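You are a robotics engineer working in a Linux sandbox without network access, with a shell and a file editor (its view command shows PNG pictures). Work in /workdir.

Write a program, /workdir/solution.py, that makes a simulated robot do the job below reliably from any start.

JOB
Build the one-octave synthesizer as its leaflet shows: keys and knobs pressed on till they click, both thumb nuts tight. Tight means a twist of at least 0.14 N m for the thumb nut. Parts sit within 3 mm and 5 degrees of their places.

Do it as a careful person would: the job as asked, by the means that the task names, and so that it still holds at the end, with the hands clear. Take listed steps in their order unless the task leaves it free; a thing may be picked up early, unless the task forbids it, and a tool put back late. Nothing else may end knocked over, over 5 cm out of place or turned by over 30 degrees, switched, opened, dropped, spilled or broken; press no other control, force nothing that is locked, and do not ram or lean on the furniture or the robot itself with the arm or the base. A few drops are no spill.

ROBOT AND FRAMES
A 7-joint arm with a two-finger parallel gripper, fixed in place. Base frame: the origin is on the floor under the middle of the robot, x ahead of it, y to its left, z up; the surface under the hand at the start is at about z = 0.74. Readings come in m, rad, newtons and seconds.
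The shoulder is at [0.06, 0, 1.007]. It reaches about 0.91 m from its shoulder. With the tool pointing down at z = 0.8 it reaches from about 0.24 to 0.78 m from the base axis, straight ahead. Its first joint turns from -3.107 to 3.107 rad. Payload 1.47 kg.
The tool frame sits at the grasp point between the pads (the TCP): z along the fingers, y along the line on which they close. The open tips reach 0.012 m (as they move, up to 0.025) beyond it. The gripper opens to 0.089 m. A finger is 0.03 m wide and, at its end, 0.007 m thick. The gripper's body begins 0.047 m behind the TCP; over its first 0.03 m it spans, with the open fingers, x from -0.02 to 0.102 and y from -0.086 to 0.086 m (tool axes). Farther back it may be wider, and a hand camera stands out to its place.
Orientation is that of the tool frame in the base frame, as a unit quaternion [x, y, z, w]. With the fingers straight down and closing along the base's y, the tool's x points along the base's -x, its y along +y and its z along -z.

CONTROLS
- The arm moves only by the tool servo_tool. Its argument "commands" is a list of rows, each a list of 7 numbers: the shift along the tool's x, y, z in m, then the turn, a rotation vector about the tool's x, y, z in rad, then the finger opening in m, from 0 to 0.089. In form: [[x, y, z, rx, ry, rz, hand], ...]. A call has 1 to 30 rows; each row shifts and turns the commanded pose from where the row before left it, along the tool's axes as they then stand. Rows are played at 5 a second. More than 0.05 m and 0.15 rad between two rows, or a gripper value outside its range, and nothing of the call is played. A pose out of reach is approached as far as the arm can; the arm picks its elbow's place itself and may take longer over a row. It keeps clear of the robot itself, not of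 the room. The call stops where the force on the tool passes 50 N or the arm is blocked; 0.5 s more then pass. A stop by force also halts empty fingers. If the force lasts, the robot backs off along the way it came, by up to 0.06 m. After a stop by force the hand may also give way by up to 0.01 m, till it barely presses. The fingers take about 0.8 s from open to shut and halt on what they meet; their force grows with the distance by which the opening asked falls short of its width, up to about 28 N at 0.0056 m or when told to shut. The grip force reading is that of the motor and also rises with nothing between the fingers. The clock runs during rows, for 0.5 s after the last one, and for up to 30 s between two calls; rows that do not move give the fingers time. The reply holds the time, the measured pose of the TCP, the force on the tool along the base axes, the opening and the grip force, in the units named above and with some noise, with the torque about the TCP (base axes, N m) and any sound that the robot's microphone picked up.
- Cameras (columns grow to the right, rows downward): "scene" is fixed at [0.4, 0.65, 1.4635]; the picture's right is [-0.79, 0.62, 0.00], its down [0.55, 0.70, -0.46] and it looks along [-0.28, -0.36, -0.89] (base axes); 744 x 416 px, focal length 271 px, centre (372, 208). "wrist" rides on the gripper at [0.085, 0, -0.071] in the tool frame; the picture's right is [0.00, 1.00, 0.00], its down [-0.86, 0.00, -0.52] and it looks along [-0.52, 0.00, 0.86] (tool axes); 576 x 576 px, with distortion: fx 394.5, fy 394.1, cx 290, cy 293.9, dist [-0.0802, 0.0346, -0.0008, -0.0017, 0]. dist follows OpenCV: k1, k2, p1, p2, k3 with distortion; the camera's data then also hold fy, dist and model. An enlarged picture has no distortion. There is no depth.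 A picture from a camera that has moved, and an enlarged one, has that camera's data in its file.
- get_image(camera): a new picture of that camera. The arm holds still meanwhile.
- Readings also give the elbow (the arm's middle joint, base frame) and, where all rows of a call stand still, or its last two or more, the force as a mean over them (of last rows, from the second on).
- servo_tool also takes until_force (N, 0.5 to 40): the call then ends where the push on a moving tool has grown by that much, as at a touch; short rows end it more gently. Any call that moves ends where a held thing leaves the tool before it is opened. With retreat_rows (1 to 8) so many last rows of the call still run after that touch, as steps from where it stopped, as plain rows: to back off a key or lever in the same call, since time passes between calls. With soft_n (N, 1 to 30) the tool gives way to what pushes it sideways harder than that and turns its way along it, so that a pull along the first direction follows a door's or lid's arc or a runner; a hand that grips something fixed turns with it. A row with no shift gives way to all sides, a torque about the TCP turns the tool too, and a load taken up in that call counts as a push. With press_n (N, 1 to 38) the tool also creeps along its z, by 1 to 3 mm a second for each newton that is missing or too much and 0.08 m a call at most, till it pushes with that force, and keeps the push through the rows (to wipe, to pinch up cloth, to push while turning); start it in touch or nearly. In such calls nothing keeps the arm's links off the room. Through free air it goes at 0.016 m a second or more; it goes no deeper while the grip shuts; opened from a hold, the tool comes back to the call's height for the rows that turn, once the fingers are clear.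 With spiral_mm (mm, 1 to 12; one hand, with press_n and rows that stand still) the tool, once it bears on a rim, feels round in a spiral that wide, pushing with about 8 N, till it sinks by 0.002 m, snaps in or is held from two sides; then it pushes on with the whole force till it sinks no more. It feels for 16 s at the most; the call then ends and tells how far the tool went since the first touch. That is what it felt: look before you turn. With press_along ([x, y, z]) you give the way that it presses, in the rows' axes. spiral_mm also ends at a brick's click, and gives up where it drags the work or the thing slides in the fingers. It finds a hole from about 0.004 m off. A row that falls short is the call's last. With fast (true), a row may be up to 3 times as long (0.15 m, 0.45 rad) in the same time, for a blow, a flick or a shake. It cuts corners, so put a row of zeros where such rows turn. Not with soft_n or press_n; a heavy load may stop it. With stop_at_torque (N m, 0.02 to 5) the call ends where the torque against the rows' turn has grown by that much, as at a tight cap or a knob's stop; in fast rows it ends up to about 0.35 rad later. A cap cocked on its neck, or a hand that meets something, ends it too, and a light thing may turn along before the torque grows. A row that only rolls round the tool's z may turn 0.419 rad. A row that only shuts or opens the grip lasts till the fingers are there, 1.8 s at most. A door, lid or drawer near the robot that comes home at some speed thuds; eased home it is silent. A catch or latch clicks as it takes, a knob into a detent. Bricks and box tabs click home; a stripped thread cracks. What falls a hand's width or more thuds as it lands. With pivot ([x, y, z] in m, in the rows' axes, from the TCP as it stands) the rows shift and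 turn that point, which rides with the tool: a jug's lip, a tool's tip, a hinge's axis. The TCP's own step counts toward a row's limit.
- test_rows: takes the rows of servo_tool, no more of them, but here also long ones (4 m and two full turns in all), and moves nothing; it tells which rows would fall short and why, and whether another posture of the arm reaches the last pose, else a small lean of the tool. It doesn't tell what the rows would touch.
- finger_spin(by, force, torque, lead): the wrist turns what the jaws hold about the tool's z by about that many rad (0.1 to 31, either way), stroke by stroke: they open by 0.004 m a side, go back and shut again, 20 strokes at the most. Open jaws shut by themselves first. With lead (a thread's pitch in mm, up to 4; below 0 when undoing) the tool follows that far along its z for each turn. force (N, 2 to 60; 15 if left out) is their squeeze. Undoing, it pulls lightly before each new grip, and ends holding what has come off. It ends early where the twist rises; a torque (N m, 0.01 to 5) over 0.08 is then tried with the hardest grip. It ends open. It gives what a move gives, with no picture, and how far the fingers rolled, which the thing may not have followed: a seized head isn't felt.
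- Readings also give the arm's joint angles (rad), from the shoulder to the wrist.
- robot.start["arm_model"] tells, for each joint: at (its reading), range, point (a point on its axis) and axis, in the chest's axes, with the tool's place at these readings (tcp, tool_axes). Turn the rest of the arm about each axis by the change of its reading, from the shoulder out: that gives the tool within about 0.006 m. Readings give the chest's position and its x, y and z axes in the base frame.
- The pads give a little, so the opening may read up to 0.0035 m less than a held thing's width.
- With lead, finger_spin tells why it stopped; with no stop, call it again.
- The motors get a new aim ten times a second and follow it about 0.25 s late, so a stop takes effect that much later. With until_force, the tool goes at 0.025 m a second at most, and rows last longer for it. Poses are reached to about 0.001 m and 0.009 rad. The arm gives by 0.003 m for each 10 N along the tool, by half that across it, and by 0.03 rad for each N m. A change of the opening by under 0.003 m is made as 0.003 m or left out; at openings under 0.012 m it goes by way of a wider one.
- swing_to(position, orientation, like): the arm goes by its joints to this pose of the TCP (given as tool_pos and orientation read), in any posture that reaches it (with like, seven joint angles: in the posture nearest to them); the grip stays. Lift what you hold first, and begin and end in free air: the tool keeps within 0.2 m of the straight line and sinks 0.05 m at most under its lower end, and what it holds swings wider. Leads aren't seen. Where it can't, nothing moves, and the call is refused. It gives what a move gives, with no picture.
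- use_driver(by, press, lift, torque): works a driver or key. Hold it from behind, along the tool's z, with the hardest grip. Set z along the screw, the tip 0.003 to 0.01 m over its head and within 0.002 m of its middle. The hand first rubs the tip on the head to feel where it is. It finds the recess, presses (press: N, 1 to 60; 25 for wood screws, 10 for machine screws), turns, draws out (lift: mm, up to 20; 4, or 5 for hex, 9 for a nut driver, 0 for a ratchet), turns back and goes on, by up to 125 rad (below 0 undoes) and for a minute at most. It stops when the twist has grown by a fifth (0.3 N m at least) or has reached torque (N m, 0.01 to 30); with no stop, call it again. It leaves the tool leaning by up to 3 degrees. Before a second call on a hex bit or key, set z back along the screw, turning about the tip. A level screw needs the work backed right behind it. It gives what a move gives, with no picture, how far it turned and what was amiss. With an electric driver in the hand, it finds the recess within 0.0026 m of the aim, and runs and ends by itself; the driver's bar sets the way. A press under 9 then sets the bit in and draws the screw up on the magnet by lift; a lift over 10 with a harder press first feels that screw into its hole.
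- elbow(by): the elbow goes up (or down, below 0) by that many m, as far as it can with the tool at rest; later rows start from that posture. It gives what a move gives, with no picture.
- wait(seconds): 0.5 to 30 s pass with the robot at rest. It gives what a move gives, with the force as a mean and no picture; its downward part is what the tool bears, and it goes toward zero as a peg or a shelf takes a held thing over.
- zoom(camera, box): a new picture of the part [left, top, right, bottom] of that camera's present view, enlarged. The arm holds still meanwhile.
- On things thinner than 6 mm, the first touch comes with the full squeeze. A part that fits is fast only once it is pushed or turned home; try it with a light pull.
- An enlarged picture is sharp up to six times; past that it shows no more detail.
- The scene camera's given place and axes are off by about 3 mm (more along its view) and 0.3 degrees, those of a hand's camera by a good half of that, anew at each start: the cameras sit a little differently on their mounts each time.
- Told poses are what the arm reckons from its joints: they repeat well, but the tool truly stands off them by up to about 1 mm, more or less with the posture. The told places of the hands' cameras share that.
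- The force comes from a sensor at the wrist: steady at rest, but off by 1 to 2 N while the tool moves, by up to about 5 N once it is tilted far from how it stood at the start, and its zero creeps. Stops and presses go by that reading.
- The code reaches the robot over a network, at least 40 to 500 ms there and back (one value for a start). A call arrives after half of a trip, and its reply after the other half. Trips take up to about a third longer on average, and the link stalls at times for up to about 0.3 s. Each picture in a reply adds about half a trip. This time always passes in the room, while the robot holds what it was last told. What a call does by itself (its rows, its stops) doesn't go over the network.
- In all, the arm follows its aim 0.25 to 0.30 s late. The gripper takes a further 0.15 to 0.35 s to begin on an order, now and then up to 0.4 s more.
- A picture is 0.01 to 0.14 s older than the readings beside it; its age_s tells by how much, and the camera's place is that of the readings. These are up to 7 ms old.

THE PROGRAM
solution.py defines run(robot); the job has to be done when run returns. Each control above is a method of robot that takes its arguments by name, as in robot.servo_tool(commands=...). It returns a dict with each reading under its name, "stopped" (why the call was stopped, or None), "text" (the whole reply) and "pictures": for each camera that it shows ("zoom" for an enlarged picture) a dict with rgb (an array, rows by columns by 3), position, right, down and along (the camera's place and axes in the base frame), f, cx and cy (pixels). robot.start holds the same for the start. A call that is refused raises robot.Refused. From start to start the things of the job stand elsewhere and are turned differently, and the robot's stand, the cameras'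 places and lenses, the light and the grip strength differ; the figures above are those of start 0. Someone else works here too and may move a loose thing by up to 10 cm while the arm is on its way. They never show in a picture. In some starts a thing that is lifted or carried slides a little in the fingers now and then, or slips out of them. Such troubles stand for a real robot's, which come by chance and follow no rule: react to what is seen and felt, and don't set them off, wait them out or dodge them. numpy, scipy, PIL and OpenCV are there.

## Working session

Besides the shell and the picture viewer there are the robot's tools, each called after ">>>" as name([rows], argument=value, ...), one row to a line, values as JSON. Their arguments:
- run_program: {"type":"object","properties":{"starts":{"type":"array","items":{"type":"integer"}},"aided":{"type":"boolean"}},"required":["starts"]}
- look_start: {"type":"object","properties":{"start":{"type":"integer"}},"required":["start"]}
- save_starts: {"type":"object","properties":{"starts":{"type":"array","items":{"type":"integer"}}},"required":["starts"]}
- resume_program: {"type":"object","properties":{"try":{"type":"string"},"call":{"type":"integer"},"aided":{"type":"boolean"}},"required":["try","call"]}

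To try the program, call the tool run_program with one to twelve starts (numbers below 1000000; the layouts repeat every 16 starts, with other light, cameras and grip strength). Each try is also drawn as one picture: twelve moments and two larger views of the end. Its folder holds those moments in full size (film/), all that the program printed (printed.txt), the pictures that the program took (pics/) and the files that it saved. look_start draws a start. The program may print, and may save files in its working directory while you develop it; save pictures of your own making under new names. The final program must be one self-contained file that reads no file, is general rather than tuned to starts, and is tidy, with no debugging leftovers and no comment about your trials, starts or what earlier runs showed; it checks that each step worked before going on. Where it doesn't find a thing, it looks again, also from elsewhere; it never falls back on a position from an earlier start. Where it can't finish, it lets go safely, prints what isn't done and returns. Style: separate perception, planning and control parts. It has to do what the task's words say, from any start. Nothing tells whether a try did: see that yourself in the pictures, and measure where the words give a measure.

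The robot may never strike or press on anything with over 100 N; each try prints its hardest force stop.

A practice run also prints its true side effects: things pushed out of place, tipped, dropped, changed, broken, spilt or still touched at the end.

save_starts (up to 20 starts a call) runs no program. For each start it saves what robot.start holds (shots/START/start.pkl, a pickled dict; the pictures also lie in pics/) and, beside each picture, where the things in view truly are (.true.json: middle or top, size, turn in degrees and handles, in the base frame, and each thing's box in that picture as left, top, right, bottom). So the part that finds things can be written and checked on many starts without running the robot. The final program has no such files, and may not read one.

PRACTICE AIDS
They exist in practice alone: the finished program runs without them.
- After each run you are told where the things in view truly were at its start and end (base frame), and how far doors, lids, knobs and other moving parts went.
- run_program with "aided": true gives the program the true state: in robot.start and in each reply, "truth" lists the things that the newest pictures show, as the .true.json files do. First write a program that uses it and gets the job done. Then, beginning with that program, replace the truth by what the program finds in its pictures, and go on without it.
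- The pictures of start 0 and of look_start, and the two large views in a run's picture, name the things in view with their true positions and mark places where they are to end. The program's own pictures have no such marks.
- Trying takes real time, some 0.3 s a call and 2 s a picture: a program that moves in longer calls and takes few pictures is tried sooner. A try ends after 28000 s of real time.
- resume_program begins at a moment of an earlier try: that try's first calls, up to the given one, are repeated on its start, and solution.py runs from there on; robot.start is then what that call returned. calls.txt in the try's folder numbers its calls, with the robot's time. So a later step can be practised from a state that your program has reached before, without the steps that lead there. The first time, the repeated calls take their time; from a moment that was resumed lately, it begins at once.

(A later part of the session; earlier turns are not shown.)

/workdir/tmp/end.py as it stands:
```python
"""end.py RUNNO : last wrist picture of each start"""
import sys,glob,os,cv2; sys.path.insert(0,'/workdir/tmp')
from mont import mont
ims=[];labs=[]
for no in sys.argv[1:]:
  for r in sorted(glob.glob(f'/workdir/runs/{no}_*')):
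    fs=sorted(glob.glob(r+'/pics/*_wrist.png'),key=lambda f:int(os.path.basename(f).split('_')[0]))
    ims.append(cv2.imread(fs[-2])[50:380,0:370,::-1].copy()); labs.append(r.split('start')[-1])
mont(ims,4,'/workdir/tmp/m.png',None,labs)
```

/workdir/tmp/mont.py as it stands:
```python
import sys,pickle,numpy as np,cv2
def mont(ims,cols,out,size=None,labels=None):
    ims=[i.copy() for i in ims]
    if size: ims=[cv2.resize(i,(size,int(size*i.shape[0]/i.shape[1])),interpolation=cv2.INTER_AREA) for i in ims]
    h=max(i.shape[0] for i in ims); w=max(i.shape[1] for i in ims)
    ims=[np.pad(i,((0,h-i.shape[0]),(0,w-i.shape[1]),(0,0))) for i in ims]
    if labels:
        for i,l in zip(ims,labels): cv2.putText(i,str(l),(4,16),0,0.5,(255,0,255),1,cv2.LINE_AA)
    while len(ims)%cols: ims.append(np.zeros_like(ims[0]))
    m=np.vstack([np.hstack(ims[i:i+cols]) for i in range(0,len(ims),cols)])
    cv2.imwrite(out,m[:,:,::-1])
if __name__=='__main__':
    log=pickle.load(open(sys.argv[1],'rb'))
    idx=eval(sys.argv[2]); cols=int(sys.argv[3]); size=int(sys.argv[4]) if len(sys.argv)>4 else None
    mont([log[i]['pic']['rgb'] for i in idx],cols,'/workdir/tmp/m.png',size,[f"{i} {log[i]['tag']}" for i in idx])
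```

>>> run_program(starts=[2012,2013,2014,2015,2016,2017,2018,2019,2020,2021,2022,2023])

```text
start 2012: the program ran to its end; ended at 1942 s after 1003 calls; force stops 0; side effects: none; picture: runs/037_start2012/film.png
truly, at the start (base frame, m): knob panel middle [0.489, -0.28, 0.746], turned -99.0 degrees; black piano key middle [0.3, -0.135, 0.754], turned -89.0 degrees; black piano key middle [0.313, -0.054, 0.746], turned 136.0 degrees; black piano key middle [0.364, -0.352, 0.746], turned -96.0 degrees; black piano key middle [0.688, -0.303, 0.746], turned -78.0 degrees; black piano key middle [0.312, -0.455, 0.746], turned -168.0 degrees; white cf piano key middle [0.376, 0.335, 0.749], turned -177.0 degrees; white dga piano key middle [0.306, 0.108, 0.749], turned 20.0 degrees; white eb piano key middle [0.356, 0.227, 0.749], turned -111.0 degrees; white cf piano key middle [0.499, 0.317, 0.749], turned -55.0 degrees; white dga piano key middle [0.47, 0.413, 0.749], turned -118.0 degrees; white dga piano key middle [0.497, 0.192, 0.749], turned -79.0 degrees; white eb piano key middle [0.683, 0.351, 0.749], turned 0.0 degrees; white end piano key middle [0.273, 0.344, 0.749], turned 2.0 degrees; thumb nut middle [0.355, -0.27, 0.747], turned 164.0 degrees; thumb nut middle [0.59, -0.14, 0.747], turned -14.0 degrees
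truly, at the end (base frame, m): knob panel middle [0.511, 0.009, 0.781], turned -90.0 degrees; black piano key middle [0.466, 0.08, 0.77], turned -90.0 degrees; black piano key middle [0.466, -0.014, 0.77], turned -90.0 degrees; black piano key middle [0.466, 0.057, 0.77], turned -90.0 degrees; black piano key middle [0.466, -0.037, 0.77], turned -90.0 degrees; black piano key middle [0.466, 0.01, 0.77], turned -90.0 degrees; white cf piano key middle [0.444, 0.022, 0.765], turned -90.0 degrees; white dga piano key middle [0.444, 0.069, 0.765], turned -90.0 degrees; white eb piano key middle [0.444, 0.045, 0.765], turned -90.0 degrees; white cf piano key middle [0.444, 0.092, 0.765], turned -90.0 degrees; white dga piano key middle [0.444, -0.025, 0.765], turned -90.0 degrees; white dga piano key middle [0.444, -0.002, 0.765], turned -90.0 degrees; white eb piano key middle [0.444, -0.049, 0.765], turned -90.0 degrees; white end piano key middle [0.444, -0.072, 0.765], turned -90.0 degrees; thumb nut middle [0.517, -0.097, 0.794], turned 159.0 degrees; thumb nut middle [0.517, 0.116, 0.794], turned -13.0 degrees
The synthesizer is built.

start 2013: the program ran to its end; ended at 1769 s after 1028 calls; force stops 0; side effects: none; picture: runs/037_start2013/film.png
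truly, at the start (base frame, m): knob panel middle [0.772, 0.148, 0.746], turned -145.0 degrees; black piano key middle [0.552, 0.259, 0.746], turned -35.0 degrees; black piano key middle [0.375, 0.207, 0.746], turned -61.0 degrees; black piano key middle [0.655, 0.328, 0.746], turned 55.0 degrees; black piano key middle [0.257, 0.32, 0.746], turned -60.0 degrees; black piano key middle [0.63, 0.225, 0.746], turned 173.0 degrees; white cf piano key middle [0.045, 0.496, 0.749], turned 47.0 degrees; white dga piano key middle [0.127, 0.537, 0.749], turned -45.0 degrees; white eb piano key middle [0.103, 0.659, 0.749], turned 143.0 degrees; white cf piano key middle [0.107, 0.575, 0.749], turned -44.0 degrees; white dga piano key middle [0.2, 0.676, 0.749], turned -38.0 degrees; white dga piano key middle [0.343, 0.585, 0.749], turned 132.0 degrees; white eb piano key middle [0.268, 0.676, 0.749], turned -46.0 degrees; white end piano key middle [0.212, 0.546, 0.749], turned -39.0 degrees; thumb nut middle [0.182, 0.409, 0.747], turned 23.0 degrees; thumb nut middle [0.539, 0.326, 0.747], turned 111.0 degrees
truly, at the end (base frame, m): knob panel middle [0.425, 0.438, 0.781], turned -45.0 degrees; black piano key middle [0.393, 0.407, 0.77], turned -45.0 degrees; black piano key middle [0.36, 0.44, 0.77], turned -45.0 degrees; black piano key middle [0.427, 0.374, 0.77], turned -45.0 degrees; black piano key middle [0.344, 0.457, 0.77], turned -45.0 degrees; black piano key middle [0.41, 0.39, 0.77], turned -46.0 degrees; white cf piano key middle [0.37, 0.4, 0.765], turned -45.0 degrees; white dga piano key middle [0.386, 0.383, 0.765], turned -45.0 degrees; white eb piano key middle [0.419, 0.35, 0.765], turned -45.0 degrees; white cf piano key middle [0.32,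 0.45, 0.765], turned -46.0 degrees; white dga piano key middle [0.403, 0.367, 0.765], turned -45.0 degrees; white dga piano key middle [0.337, 0.433, 0.765], turned -45.0 degrees; white eb piano key middle [0.353, 0.417, 0.765], turned -45.0 degrees; white end piano key middle [0.436, 0.333, 0.765], turned -45.0 degrees; thumb nut middle [0.504, 0.367, 0.794], turned -25.0 degrees; thumb nut middle [0.355, 0.518, 0.794], turned 156.0 degrees
black key 4: the black key slipped out of the fingers
The synthesizer is built.

start 2014: the program ran to its end; ended at 1755 s after 1030 calls; force stops 0; side effects: none; picture: runs/037_start2014/film.png
truly, at the start (base frame, m): knob panel middle [0.46, -0.365, 0.746], turned -90.0 degrees; black piano key middle [0.302, -0.245, 0.746], turned 152.0 degrees; black piano key middle [0.376, -0.377, 0.746], turned -127.0 degrees; black piano key middle [0.301, -0.434, 0.746], turned 6.0 degrees; black piano key middle [0.59, -0.396, 0.746], turned -104.0 degrees; black piano key middle [0.452, -0.525, 0.746], turned -52.0 degrees; white cf piano key middle [0.523, 0.104, 0.749], turned 13.0 degrees; white dga piano key middle [0.429, 0.126, 0.749], turned -29.0 degrees; white eb piano key middle [0.32, -0.081, 0.749], turned 24.0 degrees; white cf piano key middle [0.335, 0.247, 0.749], turned -90.0 degrees; white dga piano key middle [0.435, 0.314, 0.749], turned -111.0 degrees; white dga piano key middle [0.6, 0.031, 0.749], turned 3.0 degrees; white eb piano key middle [0.502, 0.222, 0.749], turned -103.0 degrees; white end piano key middle [0.314, 0.159, 0.749], turned 151.0 degrees; thumb nut middle [0.532, -0.281, 0.747], turned -65.0 degrees; thumb nut middle [0.604, -0.093, 0.747], turned -131.0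 degrees
truly, at the end (base frame, m): knob panel middle [0.51, -0.09, 0.781], turned -90.0 degrees; black piano key middle [0.465, -0.113, 0.77], turned -91.0 degrees; black piano key middle [0.465, -0.019, 0.77], turned -91.0 degrees; black piano key middle [0.465, -0.09, 0.77], turned -90.0 degrees; black piano key middle [0.465, -0.043, 0.77], turned -91.0 degrees; black piano key middle [0.465, -0.137, 0.77], turned -90.0 degrees; white cf piano key middle [0.444, -0.008, 0.765], turned -90.0 degrees; white dga piano key middle [0.443, -0.102, 0.765], turned -91.0 degrees; white eb piano key middle [0.443, -0.055, 0.765], turned -90.0 degrees; white cf piano key middle [0.443, -0.078, 0.765], turned -90.0 degrees; white dga piano key middle [0.443, -0.125, 0.765], turned -90.0 degrees; white dga piano key middle [0.444, -0.031, 0.765], turned -90.0 degrees; white eb piano key middle [0.443, -0.149, 0.765], turned -90.0 degrees; white end piano key middle [0.443, -0.172, 0.765], turned -90.0 degrees; thumb nut middle [0.515, -0.197, 0.794], turned -68.0 degrees; thumb nut middle [0.516, 0.016, 0.794], turned -160.0 degrees
black key 5: there is no free way
The synthesizer is built.

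start 2015: the program ran to its end; ended at 1714 s after 1024 calls; force stops 0; side effects: none; picture: runs/037_start2015/film.png
truly, at the start (base frame, m): knob panel middle [0.583, 0.208, 0.746], turned -45.0 degrees; black piano key middle [0.586, 0.306, 0.746], turned 38.0 degrees; black piano key middle [0.532, 0.128, 0.746], turned 37.0 degrees; black piano key middle [0.472, 0.089, 0.746], turned 26.0 degrees; black piano key middle [0.785, 0.122, 0.746], turned -105.0 degrees; black piano key middle [0.597, 0.026, 0.746], turned 29.0 degrees; white cf piano key middle [0.041, 0.612, 0.749], turned 130.0 degrees; white dga piano key middle [0.148, 0.739, 0.749], turned 142.0 degrees; white eb piano key middle [0.195, 0.383, 0.749], turned 15.0 degrees; white cf piano key middle [0.079, 0.577, 0.749], turned -38.0 degrees; white dga piano key middle [0.291, 0.529, 0.749], turned 121.0 degrees; white dga piano key middle [0.371, 0.601, 0.749], turned -146.0 degrees; white eb piano key middle [0.249, 0.67, 0.749], turned -75.0 degrees; white end piano key middle [0.141, 0.506, 0.749], turned 6.0 degrees; thumb nut middle [0.428, 0.16, 0.747], turned -87.0 degrees; thumb nut middle [0.445, 0.224, 0.747], turned 94.0 degrees
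truly, at the end (base frame, m): knob panel middle [0.425, 0.438, 0.781], turned -45.0 degrees; black piano key middle [0.427, 0.374, 0.77], turned -45.0 degrees; black piano key middle [0.344, 0.457, 0.77], turned -45.0 degrees; black piano key middle [0.36, 0.44, 0.77], turned -45.0 degrees; black piano key middle [0.41, 0.39, 0.77], turned -45.0 degrees; black piano key middle [0.394, 0.407, 0.77], turned -45.0 degrees; white cf piano key middle [0.37, 0.4, 0.765], turned -45.0 degrees; white dga piano key middle [0.403, 0.367, 0.765], turned -45.0 degrees; white eb piano key middle [0.353, 0.417, 0.765], turned -45.0 degrees; white cf piano key middle [0.32, 0.45, 0.765], turned -45.0 degrees; white dga piano key middle [0.386, 0.383, 0.765], turned -45.0 degrees; white dga piano key middle [0.337, 0.433, 0.765], turned -45.0 degrees; white eb piano key middle [0.42, 0.35, 0.765], turned -45.0 degrees; white end piano key middle [0.436, 0.333, 0.765], turned -45.0 degrees; thumb nut middle [0.505, 0.367, 0.794], turned -107.0 degrees; thumb nut middle [0.355, 0.518, 0.794], turned 76.0 degrees
The synthesizer is built.

start 2016: the program ran to its end; ended at 2152 s after 1179 calls; force stops 0; side effects: none; picture: runs/037_start2016/film.png
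truly, at the start (base frame, m): knob panel middle [0.607, 0.066, 0.746], turned -45.0 degrees; black piano key middle [0.47, 0.176, 0.746], turned 155.0 degrees; black piano key middle [0.521, 0.247, 0.746], turned -167.0 degrees; black piano key middle [0.554, 0.316, 0.746], turned -115.0 degrees; black piano key middle [0.768, 0.143, 0.746], turned 33.0 degrees; black piano key middle [0.348, 0.176, 0.746], turned -66.0 degrees; white cf piano key middle [0.062, 0.656, 0.749], turned -86.0 degrees; white dga piano key middle [0.071, 0.537, 0.749], turned 149.0 degrees; white eb piano key middle [0.188, 0.439, 0.749], turned -56.0 degrees; white cf piano key middle [-0.038, 0.544, 0.749], turned -50.0 degrees; white dga piano key middle [0.169, 0.725, 0.749], turned 49.0 degrees; white dga piano key middle [0.333, 0.592, 0.749], turned -160.0 degrees; white eb piano key middle [0.249, 0.668, 0.749], turned -51.0 degrees; white end piano key middle [0.111, 0.474, 0.749], turned -65.0 degrees; thumb nut middle [0.182, 0.538, 0.747], turned -133.0 degrees; red knob middle [0.722, 0.248, 0.749], turned 101.0 degrees
truly, at the end (base frame, m): knob panel middle [0.389, 0.403, 0.781], turned -45.0 degrees; black piano key middle [0.375, 0.355, 0.77], turned -45.0 degrees; black piano key middle [0.358, 0.371, 0.77], turned -46.0 degrees; black piano key middle [0.325, 0.405, 0.77], turned -45.0 degrees; black piano key middle [0.391, 0.338, 0.77], turned -45.0 degrees; black piano key middle [0.308, 0.421, 0.77], turned -45.0 degrees; white cf piano key middle [0.285, 0.414, 0.765], turned -45.0 degrees; white dga piano key middle [0.351, 0.348, 0.765], turned -46.0 degrees; white eb piano key middle [0.318, 0.381, 0.765], turned -45.0 degrees; white cf piano key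 middle [0.334, 0.364, 0.765], turned -46.0 degrees; white dga piano key middle [0.367, 0.331, 0.765], turned -45.0 degrees; white dga piano key middle [0.301, 0.398, 0.765], turned -45.0 degrees; white eb piano key middle [0.384, 0.314, 0.765], turned -45.0 degrees; white end piano key middle [0.4, 0.298, 0.765], turned -45.0 degrees; thumb nut middle [0.319, 0.483, 0.794], turned -95.0 degrees; thumb nut middle [0.469, 0.331, 0.794], turned 149.0 degrees
white key 7 (B): the white key 7 (B) doesn't go on
The synthesizer is built.

start 2017: the program ran to its end; ended at 2165 s after 1158 calls; force stops 0; side effects: none; picture: runs/037_start2017/film.png
truly, at the start (base frame, m): knob panel middle [0.735, -0.035, 0.746], turned 115.0 degrees; black piano key middle [0.636, -0.094, 0.746], turned 57.0 degrees; black piano key middle [0.563, -0.035, 0.746], turned -45.0 degrees; black piano key middle [0.604, 0.315, 0.746], turned 77.0 degrees; black piano key middle [0.372, 0.141, 0.746], turned -29.0 degrees; black piano key middle [0.508, 0.038, 0.746], turned 117.0 degrees; white cf piano key middle [0.48, 0.557, 0.749], turned -40.0 degrees; white dga piano key middle [0.202, 0.401, 0.749], turned -44.0 degrees; white eb piano key middle [0.257, 0.226, 0.749], turned -131.0 degrees; white cf piano key middle [0.118, 0.423, 0.749], turned 95.0 degrees; white dga piano key middle [0.323, 0.544, 0.749], turned -25.0 degrees; white dga piano key middle [0.308, 0.341, 0.749], turned -42.0 degrees; white eb piano key middle [0.19, 0.593, 0.749], turned -40.0 degrees; white end piano key middle [0.261, 0.391, 0.749], turned -52.0 degrees; thumb nut middle [0.668, 0.261, 0.747], turned -157.0 degrees; thumb nut middle [0.545, 0.379, 0.747], turned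 178.0 degrees
truly, at the end (base frame, m): knob panel middle [0.495, 0.297, 0.781], turned -45.0 degrees; black piano key middle [0.48, 0.249, 0.77], turned -45.0 degrees; black piano key middle [0.464, 0.266, 0.77], turned -45.0 degrees; black piano key middle [0.497, 0.232, 0.77], turned -45.0 degrees; black piano key middle [0.414, 0.315, 0.77], turned -45.0 degrees; black piano key middle [0.431, 0.299, 0.77], turned -45.0 degrees; white cf piano key middle [0.39, 0.308, 0.765], turned -45.0 degrees; white dga piano key middle [0.457, 0.242, 0.765], turned -45.0 degrees; white eb piano key middle [0.423, 0.275, 0.765], turned -45.0 degrees; white cf piano key middle [0.44, 0.258, 0.765], turned -45.0 degrees; white dga piano key middle [0.473, 0.225, 0.765], turned -45.0 degrees; white dga piano key middle [0.407, 0.292, 0.765], turned -45.0 degrees; white eb piano key middle [0.49, 0.209, 0.765], turned -45.0 degrees; white end piano key middle [0.507, 0.192, 0.765], turned -45.0 degrees; thumb nut middle [0.575, 0.226, 0.794], turned -166.0 degrees; thumb nut middle [0.424, 0.377, 0.794], turned 163.0 degrees
white key 1 (C): the white key 1 (C) doesn't go on
white key 3 (E): the fingers met something beside the EB key
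The synthesizer is built.

start 2018: the program ran to its end; ended at 2213 s after 1163 calls; force stops 0; side effects: none; picture: runs/037_start2018/film.png
truly, at the start (base frame, m): knob panel middle [0.654, 0.128, 0.746], turned -48.0 degrees; black piano key middle [0.838, -0.001, 0.746], turned -48.0 degrees; black piano key middle [0.435, 0.163, 0.746], turned -50.0 degrees; black piano key middle [0.87, 0.218, 0.746], turned 36.0 degrees; black piano key middle [0.608, 0.001, 0.746], turned 65.0 degrees; black piano key middle [0.512, 0.04, 0.746], turned 22.0 degrees; white cf piano key middle [0.397, 0.542, 0.749], turned -23.0 degrees; white dga piano key middle [0.256, 0.505, 0.749], turned -47.0 degrees; white eb piano key middle [0.265, 0.366, 0.749], turned -46.0 degrees; white cf piano key middle [0.08, 0.492, 0.749], turned -77.0 degrees; white dga piano key middle [0.271, 0.587, 0.749], turned -41.0 degrees; white dga piano key middle [0.561, 0.399, 0.749], turned -126.0 degrees; white eb piano key middle [0.254, 0.671, 0.749], turned -45.0 degrees; white end piano key middle [0.257, 0.437, 0.749], turned -39.0 degrees; thumb nut middle [0.373, 0.25, 0.747], turned 139.0 degrees; thumb nut middle [0.276, 0.285, 0.747], turned -86.0 degrees
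truly, at the end (base frame, m): knob panel middle [0.496, 0.368, 0.781], turned -45.0 degrees; black piano key middle [0.497, 0.303, 0.77], turned -45.0 degrees; black piano key middle [0.414, 0.386, 0.77], turned -44.0 degrees; black piano key middle [0.481, 0.32, 0.77], turned -45.0 degrees; black piano key middle [0.464, 0.336, 0.77], turned -45.0 degrees; black piano key middle [0.431, 0.369, 0.77], turned -45.0 degrees; white cf piano key middle [0.39, 0.379, 0.765], turned -45.0 degrees; white dga piano key middle [0.407, 0.362, 0.765], turned -45.0 degrees; white eb piano key middle [0.424, 0.346, 0.765], turned -45.0 degrees; white cf piano key middle [0.44, 0.329, 0.765], turned -45.0 degrees; white dga piano key middle [0.457, 0.313, 0.765], turned -45.0 degrees; white dga piano key middle [0.474, 0.296, 0.765], turned -45.0 degrees; white eb piano key middle [0.49, 0.279, 0.765], turned -45.0 degrees; white end piano key middle [0.507, 0.263, 0.765], turned -45.0 degrees; thumb nut middle [0.424, 0.447, 0.794], turned 121.0 degrees; thumb nut middle [0.575, 0.297, 0.794], turned -133.0 degrees
black key 1: the black key isn't where it was seen
black key 2: the black key slipped out of the fingers
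black key 4: the black key slipped out of the fingers
black key 4: the black key isn't where it was seen
The synthesizer is built.

start 2019: the program ran to its end; ended at 2171 s after 1147 calls; force stops 0; side effects: none; picture: runs/037_start2019/film.png
truly, at the start (base frame, m): knob panel middle [0.58, 0.166, 0.746], turned -49.0 degrees; black piano key middle [0.262, 0.3, 0.746], turned 31.0 degrees; black piano key middle [0.569, 0.037, 0.746], turned 114.0 degrees; black piano key middle [0.809, 0.278, 0.746], turned -123.0 degrees; black piano key middle [0.703, 0.194, 0.746], turned -131.0 degrees; black piano key middle [0.708, 0.027, 0.746], turned -43.0 degrees; white cf piano key middle [0.336, 0.591, 0.749], turned -46.0 degrees; white dga piano key middle [0.135, 0.569, 0.749], turned -109.0 degrees; white eb piano key middle [0.221, 0.705, 0.749], turned -45.0 degrees; white cf piano key middle [0.055, 0.494, 0.749], turned -132.0 degrees; white dga piano key middle [0.292, 0.713, 0.749], turned -39.0 degrees; white dga piano key middle [0.373, 0.542, 0.749], turned -48.0 degrees; white eb piano key middle [0.301, 0.638, 0.749], turned -39.0 degrees; white end piano key middle [0.166, 0.427, 0.749], turned 153.0 degrees; thumb nut middle [0.407, 0.177, 0.747], turned -36.0 degrees; thumb nut middle [0.338, 0.223, 0.747], turned 161.0 degrees
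truly, at the end (base frame, m): knob panel middle [0.46, 0.403, 0.781], turned -45.0 degrees; black piano key middle [0.379, 0.421, 0.77], turned -46.0 degrees; black piano key middle [0.428, 0.371, 0.77], turned -45.0 degrees; black piano key middle [0.445, 0.355, 0.77], turned -45.0 degrees; black piano key middle [0.395, 0.404, 0.77], turned -45.0 degrees; black piano key middle [0.462, 0.338, 0.77], turned -45.0 degrees; white cf piano key middle [0.355, 0.414, 0.765], turned -45.0 degrees; white dga piano key middle [0.421, 0.347, 0.765], turned -45.0 degrees; white eb piano key middle [0.455, 0.314, 0.765], turned -45.0 degrees; white cf piano key middle [0.405, 0.364, 0.765], turned -45.0 degrees; white dga piano key middle [0.438, 0.331, 0.765], turned -45.0 degrees; white dga piano key middle [0.372, 0.397, 0.765], turned -45.0 degrees; white eb piano key middle [0.388, 0.381, 0.765], turned -45.0 degrees; white end piano key middle [0.471, 0.298, 0.765], turned -45.0 degrees; thumb nut middle [0.54, 0.332, 0.794], turned -60.0 degrees; thumb nut middle [0.389, 0.482, 0.794], turned 147.0 degrees
white key 8 (C): the white key 8 (C) doesn't go on
The synthesizer is built.

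start 2020: the program ran to its end; ended at 1862 s after 1065 calls; force stops 0; side effects: none; picture: runs/037_start2020/film.png
truly, at the start (base frame, m): knob panel middle [0.471, -0.444, 0.746], turned -92.0 degrees; black piano key middle [0.38, -0.525, 0.746], turned -108.0 degrees; black piano key middle [0.346, -0.383, 0.746], turned -162.0 degrees; black piano key middle [0.348, -0.297, 0.746], turned 102.0 degrees; black piano key middle [0.399, -0.438, 0.746], turned 176.0 degrees; black piano key middle [0.562, -0.531, 0.746], turned -30.0 degrees; white cf piano key middle [0.264, 0.007, 0.749], turned -176.0 degrees; white dga piano key middle [0.384, 0.269, 0.749], turned 66.0 degrees; white eb piano key middle [0.36, 0.009, 0.749], turned -87.0 degrees; white cf piano key middle [0.401, 0.104, 0.749], turned -92.0 degrees; white dga piano key middle [0.564, 0.157, 0.749], turned 10.0 degrees; white dga piano key middle [0.55, 0.033, 0.749], turned -98.0 degrees; white eb piano key middle [0.516, 0.266, 0.749], turned -105.0 degrees; white end piano key middle [0.443, 0.18, 0.749], turned 119.0 degrees; thumb nut middle [0.34, -0.217, 0.747], turned 142.0 degrees; thumb nut middle [0.296, -0.384, 0.747], turned 132.0 degrees
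truly, at the end (base frame, m): knob panel middle [0.51, -0.14, 0.781], turned -90.0 degrees; black piano key middle [0.466, -0.14, 0.77], turned -89.0 degrees; black piano key middle [0.466, -0.069, 0.77], turned -90.0 degrees; black piano key middle [0.466, -0.163, 0.77], turned -90.0 degrees; black piano key middle [0.466, -0.093, 0.77], turned -90.0 degrees; black piano key middle [0.466, -0.187, 0.77], turned -90.0 degrees; white cf piano key middle [0.444, -0.128, 0.765], turned -90.0 degrees; white dga piano key middle [0.444, -0.175, 0.765], turned -90.0 degrees; white eb piano key middle [0.444, -0.104, 0.765], turned -90.0 degrees; white cf piano key middle [0.444, -0.057, 0.765], turned -90.0 degrees; white dga piano key middle [0.444, -0.151, 0.765], turned -90.0 degrees; white dga piano key middle [0.444, -0.081, 0.765], turned -90.0 degrees; white eb piano key middle [0.445, -0.198, 0.765], turned -90.0 degrees; white end piano key middle [0.445, -0.222, 0.765], turned -90.0 degrees; thumb nut middle [0.516, -0.033, 0.794], turned 139.0 degrees; thumb nut middle [0.517, -0.246, 0.794], turned 156.0 degrees
black key 1: the fingers met something beside the black key
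The synthesizer is built.

start 2021: the program ran to its end; ended at 2117 s after 1082 calls; force stops 0; side effects: none; picture: runs/037_start2021/film.png
truly, at the start (base frame, m): knob panel middle [0.639, 0.132, 0.746], turned -48.0 degrees; black piano key middle [0.746, 0.147, 0.746], turned 3.0 degrees; black piano key middle [0.629, 0.013, 0.746], turned -71.0 degrees; black piano key middle [0.698, -0.044, 0.746], turned -34.0 degrees; black piano key middle [0.669, 0.31, 0.746], turned 168.0 degrees; black piano key middle [0.768, 0.262, 0.746], turned -19.0 degrees; white cf piano key middle [0.208, 0.663, 0.749], turned -47.0 degrees; white dga piano key middle [0.183, 0.445, 0.749], turned -41.0 degrees; white eb piano key middle [0.325, 0.279, 0.749], turned 43.0 degrees; white cf piano key middle [0.092, 0.519, 0.749], turned -81.0 degrees; white dga piano key middle [0.358, 0.642, 0.749], turned 28.0 degrees; white dga piano key middle [0.399, 0.503, 0.749], turned -44.0 degrees; white eb piano key middle [0.32, 0.531, 0.749], turned -63.0 degrees; white end piano key middle [0.282, 0.377, 0.749], turned -46.0 degrees; thumb nut middle [0.573, 0.389, 0.747], turned 14.0 degrees; thumb nut middle [0.27, 0.43, 0.747], turned 82.0 degrees
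truly, at the end (base frame, m): knob panel middle [0.496, 0.368, 0.781], turned -45.0 degrees; black piano key middle [0.481, 0.32, 0.77], turned -45.0 degrees; black piano key middle [0.415, 0.387, 0.77], turned -45.0 degrees; black piano key middle [0.497, 0.303, 0.77], turned -45.0 degrees; black piano key middle [0.431, 0.37, 0.77], turned -45.0 degrees; black piano key middle [0.464, 0.336, 0.77], turned -45.0 degrees; white cf piano key middle [0.441, 0.329, 0.765], turned -45.0 degrees; white dga piano key middle [0.457, 0.313, 0.765], turned -45.0 degrees; white eb piano key middle [0.424, 0.346, 0.765], turned -45.0 degrees; white cf piano key middle [0.391, 0.38, 0.765], turned -45.0 degrees; white dga piano key middle [0.474, 0.296, 0.765], turned -45.0 degrees; white dga piano key middle [0.407, 0.363, 0.765], turned -45.0 degrees; white eb piano key middle [0.49, 0.279, 0.765], turned -45.0 degrees; white end piano key middle [0.507, 0.263, 0.765], turned -45.0 degrees; thumb nut middle [0.425, 0.448, 0.794], turned -3.0 degrees; thumb nut middle [0.575, 0.297, 0.794], turned 35.0 degrees
black key 5: the black key slipped out of the fingers
The synthesizer is built.

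start 2022: the program ran to its end; ended at 1909 s after 1132 calls; force stops 0; side effects: none; picture: runs/037_start2022/film.png
truly, at the start (base frame, m): knob panel middle [0.432, -0.351, 0.746], turned -99.0 degrees; black piano key middle [0.311, -0.136, 0.746], turned -43.0 degrees; black piano key middle [0.31, -0.317, 0.746], turned 58.0 degrees; black piano key middle [0.436, -0.573, 0.746], turned -50.0 degrees; black piano key middle [0.321, -0.423, 0.746], turned 30.0 degrees; black piano key middle [0.561, -0.412, 0.746], turned 152.0 degrees; white cf piano key middle [0.546, 0.129, 0.749], turned 95.0 degrees; white dga piano key middle [0.466, 0.281, 0.749], turned -98.0 degrees; white eb piano key middle [0.408, 0.145, 0.749], turned -161.0 degrees; white cf piano key middle [0.323, 0.242, 0.749], turned 178.0 degrees; white dga piano key middle [0.697, 0.269, 0.749], turned -166.0 degrees; white dga piano key middle [0.582, -0.016, 0.749], turned 0.0 degrees; white eb piano key middle [0.532, 0.185, 0.749], turned -86.0 degrees; white end piano key middle [0.3, 0.052, 0.749], turned -171.0 degrees; thumb nut middle [0.332, 0.152, 0.747], turned -27.0 degrees; thumb nut middle [0.61, -0.243, 0.747], turned -48.0 degrees
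truly, at the end (base frame, m): knob panel middle [0.511, -0.089, 0.781], turned -90.0 degrees; black piano key middle [0.466, -0.019, 0.77], turned -90.0 degrees; black piano key middle [0.466, -0.043, 0.77], turned -90.0 degrees; black piano key middle [0.466, -0.137, 0.77], turned -90.0 degrees; black piano key middle [0.466, -0.09, 0.77], turned -89.0 degrees; black piano key middle [0.466, -0.113, 0.77], turned -90.0 degrees; white cf piano key middle [0.444, -0.078, 0.765], turned -90.0 degrees; white dga piano key middle [0.444, -0.102, 0.765], turned -90.0 degrees; white eb piano key middle [0.444, -0.055, 0.765], turned -90.0 degrees; white cf piano key middle [0.444, -0.008, 0.765], turned -90.0 degrees; white dga piano key middle [0.445, -0.125, 0.765], turned -90.0 degrees; white dga piano key middle [0.444, -0.031, 0.765], turned -90.0 degrees; white eb piano key middle [0.445, -0.149, 0.765], turned -90.0 degrees; white end piano key middle [0.445, -0.172, 0.765], turned -90.0 degrees; thumb nut middle [0.517, -0.196, 0.794], turned -91.0 degrees; thumb nut middle [0.517, 0.017, 0.794], turned -29.0 degrees
black key 5: there is no free way
red knob: the red knob slipped out of the fingers
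The synthesizer is built.

start 2023: the program ran to its end; ended at 1938 s after 1102 calls; force stops 0; side effects: none; picture: runs/037_start2023/film.png
truly, at the start (base frame, m): knob panel middle [0.708, 0.168, 0.746], turned -52.0 degrees; black piano key middle [0.663, 0.057, 0.746], turned -144.0 degrees; black piano key middle [0.755, -0.036, 0.746], turned 139.0 degrees; black piano key middle [0.585, 0.173, 0.746], turned 58.0 degrees; black piano key middle [0.612, -0.011, 0.746], turned -117.0 degrees; black piano key middle [0.884, 0.124, 0.746], turned 71.0 degrees; white cf piano key middle [0.125, 0.565, 0.749], turned 125.0 degrees; white dga piano key middle [0.145, 0.447, 0.749], turned -144.0 degrees; white eb piano key middle [0.235, 0.692, 0.749], turned 117.0 degrees; white cf piano key middle [0.208, 0.539, 0.749], turned -48.0 degrees; white dga piano key middle [0.374, 0.727, 0.749], turned -32.0 degrees; white dga piano key middle [0.503, 0.556, 0.749], turned -143.0 degrees; white eb piano key middle [0.346, 0.562, 0.749], turned -86.0 degrees; white end piano key middle [0.248, 0.483, 0.749], turned -24.0 degrees; thumb nut middle [0.377, 0.302, 0.747], turned 177.0 degrees; thumb nut middle [0.606, 0.463, 0.747], turned -178.0 degrees
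truly, at the end (base frame, m): knob panel middle [0.53, 0.403, 0.781], turned -45.0 degrees; black piano key middle [0.466, 0.405, 0.77], turned -46.0 degrees; black piano key middle [0.516, 0.355, 0.77], turned -45.0 degrees; black piano key middle [0.45, 0.422, 0.77], turned -45.0 degrees; black piano key middle [0.499, 0.371, 0.77], turned -45.0 degrees; black piano key middle [0.532, 0.338, 0.77], turned -45.0 degrees; white cf piano key middle [0.475, 0.364, 0.765], turned -45.0 degrees; white dga piano key middle [0.442, 0.398, 0.765], turned -45.0 degrees; white eb piano key middle [0.525, 0.314, 0.765], turned -45.0 degrees; white cf piano key middle [0.426, 0.415, 0.765], turned -45.0 degrees; white dga piano key middle [0.508, 0.331, 0.765], turned -45.0 degrees; white dga piano key middle [0.492, 0.348, 0.765], turned -46.0 degrees; white eb piano key middle [0.459, 0.381, 0.765], turned -45.0 degrees; white end piano key middle [0.541, 0.298, 0.765], turned -45.0 degrees; thumb nut middle [0.46, 0.483, 0.794], turned 157.0 degrees; thumb nut middle [0.61, 0.331, 0.794], turned 160.0 degrees
panel: the panel isn't where it was seen
The synthesizer is built.
```

```bash
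cd /workdir && python3 tmp/end.py 037 && ls runs/037_start2016 && cat tmp/l.py && cat tmp/p.py
```

```text
calls.txt
film
film.png
pics
printed.txt
solution.py
"""l.py run a b: list calls"""
import sys
from replay import *
from scipy.spatial.transform import Rotation as R
L=calls(sys.argv[1])
for n in range(int(sys.argv[2]),min(len(L),int(sys.argv[3])+1)):
    nm,k,r=L[n]
    if 'tool_pos' in r:
        M=R.from_quat(r['orientation']).as_matrix()
        print(n,nm[:6],len(k.get('commands',[])),{a:b for a,b in k.items() if a in('until_force','soft_n')} or '',r['t'],np.round(np.array(r['tool_pos'])*1000-(0,0,740.2),1),'yaw%.1f pit%.1f rol%.1f'%(np.degrees(np.arctan2(M[1,1],M[0,1]))+90,np.degrees(np.arctan2(M[2,0],-M[2,2])),np.degrees(np.arcsin(M[2,1]))),r['ft_force'],r['width'],(r['stopped'] or '')[:int(sys.argv[4]) if len(sys.argv)>4 else 40],r.get('heard') or '',r['joint angles'] if len(sys.argv)>5 else '')
    else: print(n,nm)
"""p.py run cols size n n n ... : montage of pictures"""
import sys,cv2,numpy as np
from replay import pic
run,cols,size=sys.argv[1],int(sys.argv[2]),int(sys.argv[3])
ims=[]
for n in sys.argv[4:]:
    im=pic(run,int(n))[...,::-1].copy(); im=cv2.resize(im,(size,size),interpolation=cv2.INTER_AREA if size<576 else cv2.INTER_CUBIC)
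    cv2.putText(im,n,(4,16),0,0.5,(0,255,255),1); ims.append(im)
while len(ims)%cols: ims.append(ims[0]*0)
cv2.imwrite('/workdir/tmp/m.png',np.vstack([np.hstack(ims[i:i+cols]) for i in range(0,len(ims),cols)]))
```

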